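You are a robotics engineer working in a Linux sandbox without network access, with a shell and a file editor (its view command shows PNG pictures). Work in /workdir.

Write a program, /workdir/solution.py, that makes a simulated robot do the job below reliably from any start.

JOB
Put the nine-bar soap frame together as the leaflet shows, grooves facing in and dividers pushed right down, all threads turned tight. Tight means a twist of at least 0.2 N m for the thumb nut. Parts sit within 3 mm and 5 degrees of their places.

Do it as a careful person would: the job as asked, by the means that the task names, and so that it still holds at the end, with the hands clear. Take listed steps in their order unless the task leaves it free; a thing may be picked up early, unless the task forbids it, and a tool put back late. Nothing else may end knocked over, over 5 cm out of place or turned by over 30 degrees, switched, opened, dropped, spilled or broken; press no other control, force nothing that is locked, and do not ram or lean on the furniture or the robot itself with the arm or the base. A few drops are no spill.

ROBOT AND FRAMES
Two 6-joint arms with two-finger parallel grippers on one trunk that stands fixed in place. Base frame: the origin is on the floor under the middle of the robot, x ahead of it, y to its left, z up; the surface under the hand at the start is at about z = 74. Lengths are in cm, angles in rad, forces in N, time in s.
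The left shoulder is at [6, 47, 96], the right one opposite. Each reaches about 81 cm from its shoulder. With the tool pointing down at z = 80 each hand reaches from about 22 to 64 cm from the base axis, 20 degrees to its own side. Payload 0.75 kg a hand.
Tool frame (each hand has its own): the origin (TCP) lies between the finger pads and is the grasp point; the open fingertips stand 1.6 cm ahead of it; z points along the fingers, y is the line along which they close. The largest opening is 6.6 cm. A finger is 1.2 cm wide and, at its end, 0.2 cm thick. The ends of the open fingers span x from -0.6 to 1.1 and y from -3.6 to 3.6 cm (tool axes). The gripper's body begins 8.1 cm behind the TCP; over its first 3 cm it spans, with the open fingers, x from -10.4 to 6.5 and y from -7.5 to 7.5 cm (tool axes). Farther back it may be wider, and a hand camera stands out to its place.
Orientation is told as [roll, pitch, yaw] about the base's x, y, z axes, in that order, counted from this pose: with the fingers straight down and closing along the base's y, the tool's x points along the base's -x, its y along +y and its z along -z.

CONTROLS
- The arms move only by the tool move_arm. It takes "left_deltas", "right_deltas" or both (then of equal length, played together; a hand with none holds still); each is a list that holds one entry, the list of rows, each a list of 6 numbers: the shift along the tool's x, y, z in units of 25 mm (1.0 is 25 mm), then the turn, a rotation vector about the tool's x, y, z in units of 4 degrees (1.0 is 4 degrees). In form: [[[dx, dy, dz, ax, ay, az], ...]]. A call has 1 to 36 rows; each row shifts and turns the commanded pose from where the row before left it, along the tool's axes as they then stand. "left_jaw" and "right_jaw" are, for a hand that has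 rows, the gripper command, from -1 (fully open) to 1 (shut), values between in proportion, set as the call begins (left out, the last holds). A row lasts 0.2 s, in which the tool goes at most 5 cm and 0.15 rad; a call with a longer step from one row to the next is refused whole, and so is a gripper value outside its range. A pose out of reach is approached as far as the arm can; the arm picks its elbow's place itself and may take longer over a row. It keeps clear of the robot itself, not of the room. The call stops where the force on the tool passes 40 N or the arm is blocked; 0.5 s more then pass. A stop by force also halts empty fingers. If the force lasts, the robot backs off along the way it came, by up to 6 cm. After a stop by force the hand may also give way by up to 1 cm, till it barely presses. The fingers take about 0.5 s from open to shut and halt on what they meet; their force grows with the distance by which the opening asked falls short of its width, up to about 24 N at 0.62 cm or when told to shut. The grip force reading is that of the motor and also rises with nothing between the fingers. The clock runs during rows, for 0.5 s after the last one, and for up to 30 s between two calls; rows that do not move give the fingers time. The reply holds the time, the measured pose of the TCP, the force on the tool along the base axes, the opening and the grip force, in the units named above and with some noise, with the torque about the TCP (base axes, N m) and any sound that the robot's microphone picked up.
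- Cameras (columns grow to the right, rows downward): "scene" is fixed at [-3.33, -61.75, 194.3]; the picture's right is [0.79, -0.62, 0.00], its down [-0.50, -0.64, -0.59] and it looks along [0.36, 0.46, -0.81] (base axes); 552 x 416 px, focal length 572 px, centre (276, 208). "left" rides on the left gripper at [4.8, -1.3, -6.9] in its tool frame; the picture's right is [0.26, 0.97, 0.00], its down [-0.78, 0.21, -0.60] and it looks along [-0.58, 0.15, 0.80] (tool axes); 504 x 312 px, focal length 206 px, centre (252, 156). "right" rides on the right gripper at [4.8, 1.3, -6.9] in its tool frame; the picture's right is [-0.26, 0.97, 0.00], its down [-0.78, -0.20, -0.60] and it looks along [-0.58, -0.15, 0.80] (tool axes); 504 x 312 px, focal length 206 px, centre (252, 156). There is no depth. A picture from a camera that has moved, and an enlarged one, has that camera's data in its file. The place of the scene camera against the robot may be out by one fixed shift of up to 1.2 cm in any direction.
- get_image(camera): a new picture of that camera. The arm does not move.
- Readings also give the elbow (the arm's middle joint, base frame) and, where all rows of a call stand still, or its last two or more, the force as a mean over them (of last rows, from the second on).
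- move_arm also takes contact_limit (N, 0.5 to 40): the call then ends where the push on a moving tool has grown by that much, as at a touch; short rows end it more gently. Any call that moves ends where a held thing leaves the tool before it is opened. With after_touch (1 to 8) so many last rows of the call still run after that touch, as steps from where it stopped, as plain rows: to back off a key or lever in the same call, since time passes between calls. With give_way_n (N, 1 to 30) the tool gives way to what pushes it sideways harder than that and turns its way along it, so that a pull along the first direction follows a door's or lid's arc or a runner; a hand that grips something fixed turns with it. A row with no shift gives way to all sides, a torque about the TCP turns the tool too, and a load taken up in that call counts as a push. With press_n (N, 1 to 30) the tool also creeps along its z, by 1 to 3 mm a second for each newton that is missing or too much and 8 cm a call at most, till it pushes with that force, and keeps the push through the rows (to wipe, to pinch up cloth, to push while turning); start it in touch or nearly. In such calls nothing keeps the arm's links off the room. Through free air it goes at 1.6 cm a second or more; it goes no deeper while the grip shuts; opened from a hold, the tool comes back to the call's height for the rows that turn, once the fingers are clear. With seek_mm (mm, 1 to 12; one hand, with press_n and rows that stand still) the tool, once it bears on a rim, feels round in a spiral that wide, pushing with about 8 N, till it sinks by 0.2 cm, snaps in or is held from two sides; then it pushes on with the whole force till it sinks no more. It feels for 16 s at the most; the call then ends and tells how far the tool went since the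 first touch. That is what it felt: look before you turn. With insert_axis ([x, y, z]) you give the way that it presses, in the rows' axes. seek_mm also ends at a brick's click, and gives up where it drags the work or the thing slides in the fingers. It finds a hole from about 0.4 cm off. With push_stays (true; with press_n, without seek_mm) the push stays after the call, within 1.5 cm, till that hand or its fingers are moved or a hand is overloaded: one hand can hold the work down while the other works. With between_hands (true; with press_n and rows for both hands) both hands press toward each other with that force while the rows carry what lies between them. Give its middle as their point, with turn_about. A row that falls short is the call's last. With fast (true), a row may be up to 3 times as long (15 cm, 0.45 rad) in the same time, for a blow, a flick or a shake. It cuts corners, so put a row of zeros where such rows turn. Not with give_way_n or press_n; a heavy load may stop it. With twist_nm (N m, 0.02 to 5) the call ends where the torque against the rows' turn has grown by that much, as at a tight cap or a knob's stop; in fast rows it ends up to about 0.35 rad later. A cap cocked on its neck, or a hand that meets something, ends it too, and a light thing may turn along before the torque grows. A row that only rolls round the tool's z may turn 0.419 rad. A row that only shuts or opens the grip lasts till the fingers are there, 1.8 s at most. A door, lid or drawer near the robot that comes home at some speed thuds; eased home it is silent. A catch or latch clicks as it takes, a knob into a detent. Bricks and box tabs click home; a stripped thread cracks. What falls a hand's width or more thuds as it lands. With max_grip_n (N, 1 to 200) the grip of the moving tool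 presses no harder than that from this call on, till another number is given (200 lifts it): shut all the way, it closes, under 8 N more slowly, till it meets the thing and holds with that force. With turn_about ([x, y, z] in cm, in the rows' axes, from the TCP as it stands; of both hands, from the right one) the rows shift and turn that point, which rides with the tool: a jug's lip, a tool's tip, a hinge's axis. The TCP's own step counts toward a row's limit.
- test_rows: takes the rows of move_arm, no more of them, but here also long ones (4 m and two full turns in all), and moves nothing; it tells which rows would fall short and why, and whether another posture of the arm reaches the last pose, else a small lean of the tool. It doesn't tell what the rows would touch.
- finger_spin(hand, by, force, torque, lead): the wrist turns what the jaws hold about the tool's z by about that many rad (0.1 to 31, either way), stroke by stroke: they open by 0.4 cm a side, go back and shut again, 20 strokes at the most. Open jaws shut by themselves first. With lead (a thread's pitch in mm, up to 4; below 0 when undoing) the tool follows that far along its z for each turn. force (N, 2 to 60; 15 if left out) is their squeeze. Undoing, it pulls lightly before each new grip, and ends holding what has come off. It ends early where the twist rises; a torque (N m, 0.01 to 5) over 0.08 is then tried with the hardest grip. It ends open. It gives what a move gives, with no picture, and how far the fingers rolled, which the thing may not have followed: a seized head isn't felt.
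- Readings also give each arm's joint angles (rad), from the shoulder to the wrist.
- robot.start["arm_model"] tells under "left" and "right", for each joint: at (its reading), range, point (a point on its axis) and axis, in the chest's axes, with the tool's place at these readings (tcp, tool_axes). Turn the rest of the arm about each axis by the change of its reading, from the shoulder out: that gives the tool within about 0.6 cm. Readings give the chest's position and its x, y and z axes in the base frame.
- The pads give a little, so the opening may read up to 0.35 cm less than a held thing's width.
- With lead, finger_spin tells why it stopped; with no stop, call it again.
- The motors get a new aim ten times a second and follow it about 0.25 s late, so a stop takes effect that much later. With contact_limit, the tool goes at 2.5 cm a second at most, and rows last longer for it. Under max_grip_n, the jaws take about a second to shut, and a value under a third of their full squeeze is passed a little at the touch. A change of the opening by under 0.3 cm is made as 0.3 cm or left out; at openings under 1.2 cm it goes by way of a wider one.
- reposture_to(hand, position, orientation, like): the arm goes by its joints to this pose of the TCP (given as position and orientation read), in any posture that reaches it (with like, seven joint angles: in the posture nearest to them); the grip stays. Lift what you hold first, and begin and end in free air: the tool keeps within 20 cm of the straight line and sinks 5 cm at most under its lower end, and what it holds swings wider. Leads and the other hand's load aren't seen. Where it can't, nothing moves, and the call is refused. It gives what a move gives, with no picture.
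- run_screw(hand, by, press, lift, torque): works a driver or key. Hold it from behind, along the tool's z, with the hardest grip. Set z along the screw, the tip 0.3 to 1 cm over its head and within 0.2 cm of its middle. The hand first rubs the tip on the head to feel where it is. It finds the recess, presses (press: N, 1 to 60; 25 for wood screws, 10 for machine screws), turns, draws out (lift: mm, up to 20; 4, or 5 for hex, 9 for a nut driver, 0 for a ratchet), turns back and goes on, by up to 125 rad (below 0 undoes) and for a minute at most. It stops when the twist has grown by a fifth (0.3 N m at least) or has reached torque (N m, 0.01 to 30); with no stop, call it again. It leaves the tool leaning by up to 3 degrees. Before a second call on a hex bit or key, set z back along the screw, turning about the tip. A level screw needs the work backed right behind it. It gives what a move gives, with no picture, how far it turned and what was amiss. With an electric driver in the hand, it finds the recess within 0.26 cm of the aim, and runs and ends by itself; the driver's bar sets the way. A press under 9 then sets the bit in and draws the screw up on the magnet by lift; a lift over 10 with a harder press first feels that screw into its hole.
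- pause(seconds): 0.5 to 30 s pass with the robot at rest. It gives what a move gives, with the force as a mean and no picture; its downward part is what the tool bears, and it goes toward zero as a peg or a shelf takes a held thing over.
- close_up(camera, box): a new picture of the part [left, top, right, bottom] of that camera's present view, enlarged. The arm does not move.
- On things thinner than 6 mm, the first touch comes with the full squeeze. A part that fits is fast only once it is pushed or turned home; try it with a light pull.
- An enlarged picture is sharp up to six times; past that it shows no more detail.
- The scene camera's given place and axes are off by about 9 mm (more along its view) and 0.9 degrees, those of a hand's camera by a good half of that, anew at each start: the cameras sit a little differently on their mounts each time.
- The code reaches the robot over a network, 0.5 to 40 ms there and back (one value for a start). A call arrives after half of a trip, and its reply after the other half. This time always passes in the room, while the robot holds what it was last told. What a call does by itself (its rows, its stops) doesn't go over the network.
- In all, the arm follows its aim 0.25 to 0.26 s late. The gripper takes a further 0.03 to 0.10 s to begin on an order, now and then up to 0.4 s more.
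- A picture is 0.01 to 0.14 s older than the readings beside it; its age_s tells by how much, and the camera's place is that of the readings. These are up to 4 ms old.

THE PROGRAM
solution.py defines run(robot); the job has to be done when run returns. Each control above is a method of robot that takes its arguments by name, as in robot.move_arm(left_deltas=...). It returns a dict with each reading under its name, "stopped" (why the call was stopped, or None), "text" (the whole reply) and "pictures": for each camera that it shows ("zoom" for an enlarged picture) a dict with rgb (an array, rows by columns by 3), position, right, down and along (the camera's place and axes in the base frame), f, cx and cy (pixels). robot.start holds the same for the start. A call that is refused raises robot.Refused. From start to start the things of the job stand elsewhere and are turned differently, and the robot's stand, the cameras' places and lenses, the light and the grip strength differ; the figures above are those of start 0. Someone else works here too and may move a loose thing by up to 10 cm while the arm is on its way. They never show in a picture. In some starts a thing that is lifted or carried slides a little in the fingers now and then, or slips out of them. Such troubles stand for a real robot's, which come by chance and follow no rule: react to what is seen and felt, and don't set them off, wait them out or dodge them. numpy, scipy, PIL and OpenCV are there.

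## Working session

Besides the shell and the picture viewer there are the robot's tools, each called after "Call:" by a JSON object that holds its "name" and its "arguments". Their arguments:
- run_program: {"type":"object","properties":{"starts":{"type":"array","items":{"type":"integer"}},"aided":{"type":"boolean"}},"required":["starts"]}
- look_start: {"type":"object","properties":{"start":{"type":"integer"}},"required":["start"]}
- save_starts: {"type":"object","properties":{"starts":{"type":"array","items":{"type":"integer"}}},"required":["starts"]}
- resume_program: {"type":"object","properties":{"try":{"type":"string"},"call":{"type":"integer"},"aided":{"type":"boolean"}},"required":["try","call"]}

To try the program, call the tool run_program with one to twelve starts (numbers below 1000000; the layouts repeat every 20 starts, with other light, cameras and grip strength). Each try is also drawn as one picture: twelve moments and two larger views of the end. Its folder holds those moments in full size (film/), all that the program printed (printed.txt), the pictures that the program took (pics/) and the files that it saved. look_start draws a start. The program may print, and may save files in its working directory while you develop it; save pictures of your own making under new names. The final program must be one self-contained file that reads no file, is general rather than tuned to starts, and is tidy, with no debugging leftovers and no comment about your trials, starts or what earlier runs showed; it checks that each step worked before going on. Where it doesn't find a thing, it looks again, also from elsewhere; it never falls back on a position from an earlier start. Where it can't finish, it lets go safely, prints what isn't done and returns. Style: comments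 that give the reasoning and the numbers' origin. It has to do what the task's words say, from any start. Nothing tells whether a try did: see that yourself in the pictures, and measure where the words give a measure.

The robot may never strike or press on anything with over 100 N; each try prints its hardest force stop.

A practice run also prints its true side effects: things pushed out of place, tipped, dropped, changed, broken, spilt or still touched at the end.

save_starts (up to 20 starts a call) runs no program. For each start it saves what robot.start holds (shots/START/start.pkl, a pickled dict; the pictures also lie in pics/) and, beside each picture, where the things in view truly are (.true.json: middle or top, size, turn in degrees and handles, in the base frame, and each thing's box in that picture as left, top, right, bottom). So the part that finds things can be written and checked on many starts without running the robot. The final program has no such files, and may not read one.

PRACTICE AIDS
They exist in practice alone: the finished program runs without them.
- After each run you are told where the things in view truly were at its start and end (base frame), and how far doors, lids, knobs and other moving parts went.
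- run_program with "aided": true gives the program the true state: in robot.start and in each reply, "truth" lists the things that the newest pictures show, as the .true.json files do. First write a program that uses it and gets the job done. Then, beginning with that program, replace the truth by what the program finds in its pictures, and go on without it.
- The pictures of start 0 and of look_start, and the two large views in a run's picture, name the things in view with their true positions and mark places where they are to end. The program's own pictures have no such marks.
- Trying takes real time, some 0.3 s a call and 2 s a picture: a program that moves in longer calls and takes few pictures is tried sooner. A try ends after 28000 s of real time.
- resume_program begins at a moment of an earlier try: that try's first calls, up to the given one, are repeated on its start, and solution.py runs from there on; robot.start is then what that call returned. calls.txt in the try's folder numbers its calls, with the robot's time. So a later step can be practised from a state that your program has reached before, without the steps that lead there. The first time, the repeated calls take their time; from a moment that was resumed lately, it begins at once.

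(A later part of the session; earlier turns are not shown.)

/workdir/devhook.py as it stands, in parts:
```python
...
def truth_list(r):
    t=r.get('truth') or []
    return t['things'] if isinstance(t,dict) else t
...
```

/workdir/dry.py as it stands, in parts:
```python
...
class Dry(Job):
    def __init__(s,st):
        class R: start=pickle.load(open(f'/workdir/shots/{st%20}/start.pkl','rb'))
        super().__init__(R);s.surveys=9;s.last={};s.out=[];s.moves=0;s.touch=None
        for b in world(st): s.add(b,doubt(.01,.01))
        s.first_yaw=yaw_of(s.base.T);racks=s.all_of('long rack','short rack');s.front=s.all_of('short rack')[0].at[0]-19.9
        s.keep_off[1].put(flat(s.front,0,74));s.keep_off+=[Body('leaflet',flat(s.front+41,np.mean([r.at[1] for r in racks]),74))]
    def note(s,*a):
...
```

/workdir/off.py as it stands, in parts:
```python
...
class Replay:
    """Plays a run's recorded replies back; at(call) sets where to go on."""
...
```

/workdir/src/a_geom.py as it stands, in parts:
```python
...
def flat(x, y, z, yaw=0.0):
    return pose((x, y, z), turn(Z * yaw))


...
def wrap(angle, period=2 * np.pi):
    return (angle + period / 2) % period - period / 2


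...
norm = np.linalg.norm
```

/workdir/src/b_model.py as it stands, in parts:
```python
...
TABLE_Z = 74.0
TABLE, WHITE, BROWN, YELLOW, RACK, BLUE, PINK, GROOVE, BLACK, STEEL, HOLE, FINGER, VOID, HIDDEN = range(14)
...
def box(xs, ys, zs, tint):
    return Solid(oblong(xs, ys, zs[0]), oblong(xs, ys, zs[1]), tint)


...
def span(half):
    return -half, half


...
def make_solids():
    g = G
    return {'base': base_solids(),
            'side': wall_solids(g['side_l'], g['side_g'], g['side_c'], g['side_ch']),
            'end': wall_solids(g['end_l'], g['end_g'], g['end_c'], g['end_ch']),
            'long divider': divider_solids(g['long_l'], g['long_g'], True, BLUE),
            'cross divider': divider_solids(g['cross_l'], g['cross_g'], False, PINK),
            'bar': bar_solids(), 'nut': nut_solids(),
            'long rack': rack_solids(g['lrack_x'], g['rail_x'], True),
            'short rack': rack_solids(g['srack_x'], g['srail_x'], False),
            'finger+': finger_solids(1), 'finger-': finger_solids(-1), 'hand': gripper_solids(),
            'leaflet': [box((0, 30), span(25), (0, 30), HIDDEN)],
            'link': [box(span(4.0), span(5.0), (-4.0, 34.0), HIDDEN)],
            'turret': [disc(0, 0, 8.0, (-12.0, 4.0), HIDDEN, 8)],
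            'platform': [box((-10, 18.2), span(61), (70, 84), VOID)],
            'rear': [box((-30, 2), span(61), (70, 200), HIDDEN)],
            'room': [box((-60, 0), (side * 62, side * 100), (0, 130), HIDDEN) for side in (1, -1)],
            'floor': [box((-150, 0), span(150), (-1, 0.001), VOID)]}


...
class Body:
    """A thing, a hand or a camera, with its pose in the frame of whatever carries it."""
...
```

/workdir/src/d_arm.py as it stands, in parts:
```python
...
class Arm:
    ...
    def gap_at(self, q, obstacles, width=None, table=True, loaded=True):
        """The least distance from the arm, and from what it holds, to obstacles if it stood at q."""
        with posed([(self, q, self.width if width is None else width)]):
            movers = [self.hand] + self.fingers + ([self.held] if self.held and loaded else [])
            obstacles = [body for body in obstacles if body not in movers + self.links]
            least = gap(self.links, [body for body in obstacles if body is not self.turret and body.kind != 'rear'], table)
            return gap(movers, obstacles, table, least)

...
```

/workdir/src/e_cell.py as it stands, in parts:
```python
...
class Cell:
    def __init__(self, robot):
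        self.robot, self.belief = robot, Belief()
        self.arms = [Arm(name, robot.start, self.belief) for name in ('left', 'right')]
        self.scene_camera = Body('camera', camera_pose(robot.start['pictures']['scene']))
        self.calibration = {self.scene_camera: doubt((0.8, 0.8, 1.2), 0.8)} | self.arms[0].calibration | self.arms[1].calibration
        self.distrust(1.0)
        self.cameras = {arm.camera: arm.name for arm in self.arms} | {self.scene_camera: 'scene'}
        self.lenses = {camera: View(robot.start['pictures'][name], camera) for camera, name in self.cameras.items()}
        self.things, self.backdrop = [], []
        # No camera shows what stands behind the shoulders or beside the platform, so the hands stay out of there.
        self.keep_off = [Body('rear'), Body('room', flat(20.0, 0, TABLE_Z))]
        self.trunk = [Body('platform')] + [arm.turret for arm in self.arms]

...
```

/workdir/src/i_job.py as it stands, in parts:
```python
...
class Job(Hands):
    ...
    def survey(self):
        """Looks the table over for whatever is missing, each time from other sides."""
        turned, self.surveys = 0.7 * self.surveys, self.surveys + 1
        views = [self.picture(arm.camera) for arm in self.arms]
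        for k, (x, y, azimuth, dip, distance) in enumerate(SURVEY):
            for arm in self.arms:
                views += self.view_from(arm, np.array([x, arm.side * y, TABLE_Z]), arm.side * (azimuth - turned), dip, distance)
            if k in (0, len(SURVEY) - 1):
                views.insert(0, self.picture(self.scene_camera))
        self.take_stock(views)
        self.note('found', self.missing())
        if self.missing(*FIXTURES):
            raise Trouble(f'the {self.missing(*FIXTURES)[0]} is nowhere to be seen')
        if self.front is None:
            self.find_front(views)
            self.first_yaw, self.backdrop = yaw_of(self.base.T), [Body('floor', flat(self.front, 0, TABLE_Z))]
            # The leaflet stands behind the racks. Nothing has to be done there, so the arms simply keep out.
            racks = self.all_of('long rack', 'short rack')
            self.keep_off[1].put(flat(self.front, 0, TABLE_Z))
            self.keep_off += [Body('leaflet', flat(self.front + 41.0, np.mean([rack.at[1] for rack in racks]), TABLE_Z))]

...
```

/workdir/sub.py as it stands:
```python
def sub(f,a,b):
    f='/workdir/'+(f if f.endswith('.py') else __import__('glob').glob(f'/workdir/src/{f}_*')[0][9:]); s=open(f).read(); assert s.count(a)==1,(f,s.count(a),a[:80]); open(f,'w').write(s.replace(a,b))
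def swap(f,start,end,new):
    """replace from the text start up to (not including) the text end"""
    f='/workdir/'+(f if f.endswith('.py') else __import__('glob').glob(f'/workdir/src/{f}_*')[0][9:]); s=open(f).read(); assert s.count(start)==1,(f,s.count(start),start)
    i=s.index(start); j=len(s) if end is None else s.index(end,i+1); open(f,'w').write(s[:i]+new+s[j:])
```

```bash
cd /workdir && python3 - <<'EOF'
from sub import *
sub('d',''' and body.kind != 'rear'], table)''','], table)')
sub('b','''            'rear': [box((-30, 2), span(61), (70, 200), HIDDEN)],
''','')
sub('e','''        # No camera shows what stands behind the shoulders or beside the platform, so the hands stay out of there.
        self.keep_off = [Body('rear'), Body('room', flat(20.0, 0, TABLE_Z))]
''','''        # Furniture may stand on either side of the robot's platform, so the arms stay out of there.
        self.keep_off = [Body('room', flat(20.0, 0, TABLE_Z))]
''')
sub('i','self.keep_off[1].put','self.keep_off[0].put')
sub('dry.py','s.keep_off[1].put','s.keep_off[0].put')
EOF
for s in 89 88 91; do grep -e 'base goal' -e '\] pull' -e 'base at' runs/029_start$s/log.txt | cut -c1-150; done; cat > /tmp/p.py <<'EOF'
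from off import *
for d in sorted(glob.glob('runs/029*')):
    r=Replay(d[5:]);L=open(d+'/log.txt').read().split('\n');last=None;out=[]
    marks=[(int(l[1:].split()[0]),' '.join(l.split()[2:4])) for l in L if '] plan ' in l or '] tighten' in l or '] base goal' in l]
    for n,e in r.log.items():
        b=[t for t in truth_list(e[3]) if t['name']=='frame base']
        if b and n!='start':
            p=np.r_[b[0]['centre'][:2],b[0]['yaw']]
            if last is None: last=p
            dd=np.r_[p[:2]-last[:2],wrap(p[2]-last[2],360)]
            if norm(dd*(1,1,.25))>.55:
                m=[t for k,t in marks if k<=n][-1]
                if m!='base goal': out.append(f'{n} {m} {dd}')
                last=p
    print(d[-2:],out)
EOF
python3 - < /tmp/p.py;  python3 dist.py 029 | cut -c1-200
```

```text
[20 134s] base goal [43.11 -3.91 74.  ] [ 0.  0. -5.] []
[33 157s] pull [-13.46   3.98   0.07] [3.04, 1.43]
[34 160s] pull [-0.66  0.04  0.01] [3.04, 1.43]
[35 161s] pull [-0.09  0.01 -0.  ] [3.04, 1.43]
[42 168s] base at [43.2  -3.96 74.  ] -5.124364803471491
[42 169s] base goal False []
[20 168s] base goal [34.79 -5.07 74.  ] [  0.   0. -10.] [nut]
[41 212s] base goal [34.79 -5.07 74.  ] [  0.   0. -10.] []
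[53 226s] pull [-12.06   6.37  -0.34] [1.44, 1.44]
[54 228s] pull [-0.44  0.26 -0.  ] [1.44, 1.44]
[61 233s] base at [36.39 -6.02 73.99] -8.112422774574673
[61 234s] base goal False []
[20 172s] base goal [37.75 -3.12 74.  ] [ 0.  0. 90.] [nut]
[39 199s] base goal [37.75 -3.15 74.  ] [ 0.  0. 90.] []
[48 209s] pull [-12.9   -1.03  -0.  ] [3.02, 3.02]
[49 211s] pull [-0.72 -0.13  0.  ] [3.02, 3.05]
[50 212s] pull [-0.02 -0.01  0.  ] [3.02, 3.02]
[57 217s] base at [37.8  -3.16 74.  ] 89.7524659335751
[57 218s] base goal False []
83 ['393 plan bar [-12.6   2.    3. ]', '784 tighten right [ 0.1 -0.3 -2. ]']
84 ['573 tighten left [-0.3  0.3 -2. ]', '767 tighten right [-0.1 -0.3 -2. ]']
88 ['717 tighten right [ 0.2  0.2 -2. ]', '813 tighten right [-0.1 -0.5 -2. ]', '856 tighten right [ 0.2 -0.2 -2. ]', '947 tighten right [ 0.4 -0.4 -1. ]']
89 ['475 plan bar [-0.3 -0.4 -2. ]', '826 tighten right [-0.3 -0.1 -3. ]']
91 ['682 tighten right [0.1 0.3 2. ]', '700 tighten right [0.  0.6 1. ]', '750 tighten right [0.2 0.3 2. ]', '765 tighten right [0.2 0.4 2. ]', '767 tighten right [0.4 0.3 2. ]', '782 tighten right [0.6 0.2 2. ]']
93 ['635 tighten right [-0.4 -0.3 -1. ]']
95 []
99 ['760 tighten left [-0.6  0.1  0. ]']
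runs/029_start83
   393 t715 frame base [45.6, -15.9, 78.4]y-93t0 -> [33.0, -13.9, 78.4]y-90t0 hands [35. 39.] w[1.9, 6.6]
runs/029_start84
runs/029_start88
runs/029_start89
   564 t989 thumb nut [37.0, -29.7, 74.8]y60t0 -> [36.3, -26.8, 74.8]y60t0 hands [77.  9.] w[6.58, 6.6]
runs/029_start91
   665 left the tool
   700 t1261 clamp bar [45.8, -2.2, 80.8]y-89t0 -> [45.9, -1.2, 80.8]y-87t0 hands [23. 13.] w[6.59, 0.92]
   700 t1261 cross divider [37.8, -5.8, 78.1]y-178t0 -> [38.0, -5.1, 78.1]y-176t0 hands [31. 13.] w[6.59, 0.92]
   700 t1261 cross divider [37.6, 0.8, 78.1]y2t0 -> [37.6, 1.6, 78.1]y4t0 hands [29. 18.] w[6.59, 0.92]
   700 t1261 thumb nut [45.4, 9.5, 82.8]y155t0 -> [45.0, 10.5, 82.8]y157t0 hands [20. 24.] w[6.59, 0.92]
   700 t1261 thumb nut [29.8, -14.5, 82.8]y121t0 -> [30.4, -14.0, 82.8]y123t0 hands [38. 16.] w[6.59, 0.92]
   700 t1261 frame side [45.7, -2.3, 77.9]y-89t0 -> [45.8, -1.2, 77.9]y-87t0 hands [26. 13.] w[6.59, 0.92]
   700 t1261 frame end [37.9, -13.0, 77.9]y-179t0 -> [38.4, -12.2, 77.9]y-176t0 hands [35. 10.] w[6.59, 0.92]
runs/029_start93
runs/029_start95
runs/029_start99
   517 t887 thumb nut [39.6, -24.9, 75.6]y90t0 -> [44.8, -25.1, 75.6]y88t0 hands [52.  8.] w[6.6, 6.6]
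```

```bash
cd /workdir && ls && wc -l src/* && cat build.sh && cat devhook.py
```

```text
G.pkl
__pycache__
armerr.pkl
build.sh
cams5.pkl
cams5b.pkl
contrasts.npy
dev.py
devhook.py
dist.py
dry.py
ev.py
exp.py
explib.py
explib2.py
kin.py
lg.sh
mont.py
o1.txt
o2.txt
off.py
off_old.py
old
ov.py
pics
resume.sh
runs
shots
sn.py
snap.py
snaps
solution.py
src
start0
stitch.py
sub.py
t1.py
t10.py
t2.py
t2b.py
t3.py
t4.py
t5.py
t6.py
t7.py
t8.py
t9.py
view
    75 src/a_geom.py
   250 src/b_model.py
   442 src/c_vision.py
   200 src/d_arm.py
   265 src/e_cell.py
   325 src/f_find.py
    94 src/g_grasp.py
   344 src/h_hands.py
   555 src/i_job.py
  2550 total
#!/bin/sh
# build.sh [extra files]: src modules plus the given files -> solution.py
cat src/[a-y]_*.py "$@" > solution.py && python3 -m py_compile solution.py


# ---- development only ----
import pickle, time, os, base64, zlib, traceback
T0=time.time();NCALL=[0]
np.set_printoptions(suppress=True,linewidth=200,precision=2)
def overlay(view,bodies,scene):
    im=cv2.resize(np.clip(view.rgb,0,255).astype(np.uint8),None,fx=2,fy=2,interpolation=cv2.INTER_CUBIC)
    m=Marks(view,bodies,scene,spacing=5) if bodies else None
    if m and m.count:
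        m.search(np.maximum(3,3*m.errors()))
        for p,a in zip(m.origin,m.hits()):
            cv2.circle(im,tuple(int(round(v*8)) for v in (p+.5)*2-.5),9,(0,255,0) if a else (255,0,255),-1,cv2.LINE_AA,3)
    return im
_call=Cell.call
TRUTH={}
def lean_reply(r): return {**{a:b for a,b in r.items() if a!='pictures'},'pictures':{n:{**p,'rgb':int(np.asarray(p['rgb']).sum())} for n,p in (r.get('pictures') or {}).items()}}
def record(control,k,r):
    if not OFFLINE:
        with open('replies.pkl','ab') as f: pickle.dump((NCALL[0],control,k,lean_reply(r)),f)
OFFLINE=False
def call(self,control,**k):
    NCALL[0]+=1;r=_call(self,control,**k);record(control,k,r);self.last={**getattr(self,'last',{}),**{a:b for a,b in r.items() if a!='pictures'}}
    if r.get('stopped'): say('stopped:',r['stopped'])
    for line in r.get('text','').split('\n'):
        if 'sound' in line.lower() or 'heard' in line.lower(): say('TEXT',line[:200])
    return r
Cell.call=call
LOGF=open('log.txt','w')
def say(*a): print(f'[{NCALL[0]} {time.time()-T0:.0f}s]',*a,file=LOGF,flush=True)
Cell.note=lambda self,*a:say(*a)
Cell.verbose=False
_fit=Cell.fit
def fit(self,views,subjects=()):
    r=_fit(self,views,subjects)
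    for view in in_turn(views):
        im=overlay(view,self.things,self.scene)
        cv2.putText(im,f'{getattr(view,"n",0)} {self.cameras[view.camera]} '+' '.join(f'{b.kind}:{v[0]:.2f}/{v[1]:.2f}/{v[2]}' for b,v in r.items()),(5,22),0,.75,(255,255,0),2)
        n=getattr(view,'n',NCALL[0]);cv2.imwrite(f'o{n:04d}.jpg',im[...,::-1],[1,80])
    return r
Cell.fit=fit
_picture=Cell.picture
def picture(self,*a):
    v=_picture(self,*a)
    if v: v.n=NCALL[0]
    return v
Cell.picture=picture
KIND={'frame base':'base','frame side':'side','frame end':'end','long divider':'long divider','cross divider':'cross divider','clamp bar':'bar','thumb nut':'nut'}
def truth_list(r):
    t=r.get('truth') or []
    return t['things'] if isinstance(t,dict) else t
def truth_near(c,part):
    ts=[t for t in truth_list(c.last) if KIND.get(t['name'])==part.kind]
    if not ts: return ''
    t=min(ts,key=lambda t:norm(part.middle-t['centre']));return f"TRUE {t['centre']} y{t['yaw']} t{t['tilt']}"
def show(T):
    s=step_between(np.eye(4),T);return f'{s[:3]} {s[3:]/DEG}'
Body.__repr__=lambda b:b.kind
def _flat(o,memo):
    if id(o) in memo: return ('ref',memo[id(o)])
    if isinstance(o,Shape): return ('shape',[k for k,v in SHAPES.items() if v is o][0])
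    if type(o).__name__ in('Body','Linkage','Arm','Belief','View','Job','Grip'):
        memo[id(o)]=len(memo);i=memo[id(o)]
        return ('obj',type(o).__name__,i,[(k,_flat(v,memo)) for k,v in o.__dict__.items() if k not in('robot','rgb','blurred','last')])
    if isinstance(o,(list,tuple)): return (type(o).__name__,[_flat(v,memo) for v in o])
    if isinstance(o,dict): return ('dict',[(_flat(k,memo),_flat(v,memo)) for k,v in o.items()])
    return ('raw',o)
def _build(t,memo):
    if t[0]=='ref': return memo[t[1]]
    if t[0]=='shape': return SHAPES[t[1]]
    if t[0]=='obj':
        o=memo[t[2]]=object.__new__(globals()[t[1]])
        for k,v in t[3]: o.__dict__[k]=_build(v,memo)
        return o
    if t[0] in('list','tuple'): return {'list':list,'tuple':tuple}[t[0]](_build(v,memo) for v in t[1])
    if t[0]=='dict': return {_build(k,memo):_build(v,memo) for k,v in t[1]}
    return t[1]
def checkpoint(self):
    open(f'ck{NCALL[0]:04d}.bin','wb').write(zlib.compress(pickle.dumps((NCALL[0],_flat(self,{})))));say('checkpoint t',self.last.get('t'))
Job.checkpoint=checkpoint
def load_job(data,robot):
    NCALL[0],t=pickle.loads(zlib.decompress(data));job=_build(t,{});job.robot=robot;return job
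RESUME=None
def run(robot):
    record('start',{},robot.start)
    try:
        if RESUME: job=load_job(base64.b64decode(RESUME),robot)
        else:
            job=Job(robot)
        (globals().get('experiment') or do_job)(job)
    except Exception:
        say(traceback.format_exc()[-900:])
    say('end');print(open('log.txt').read()[-150:])
```

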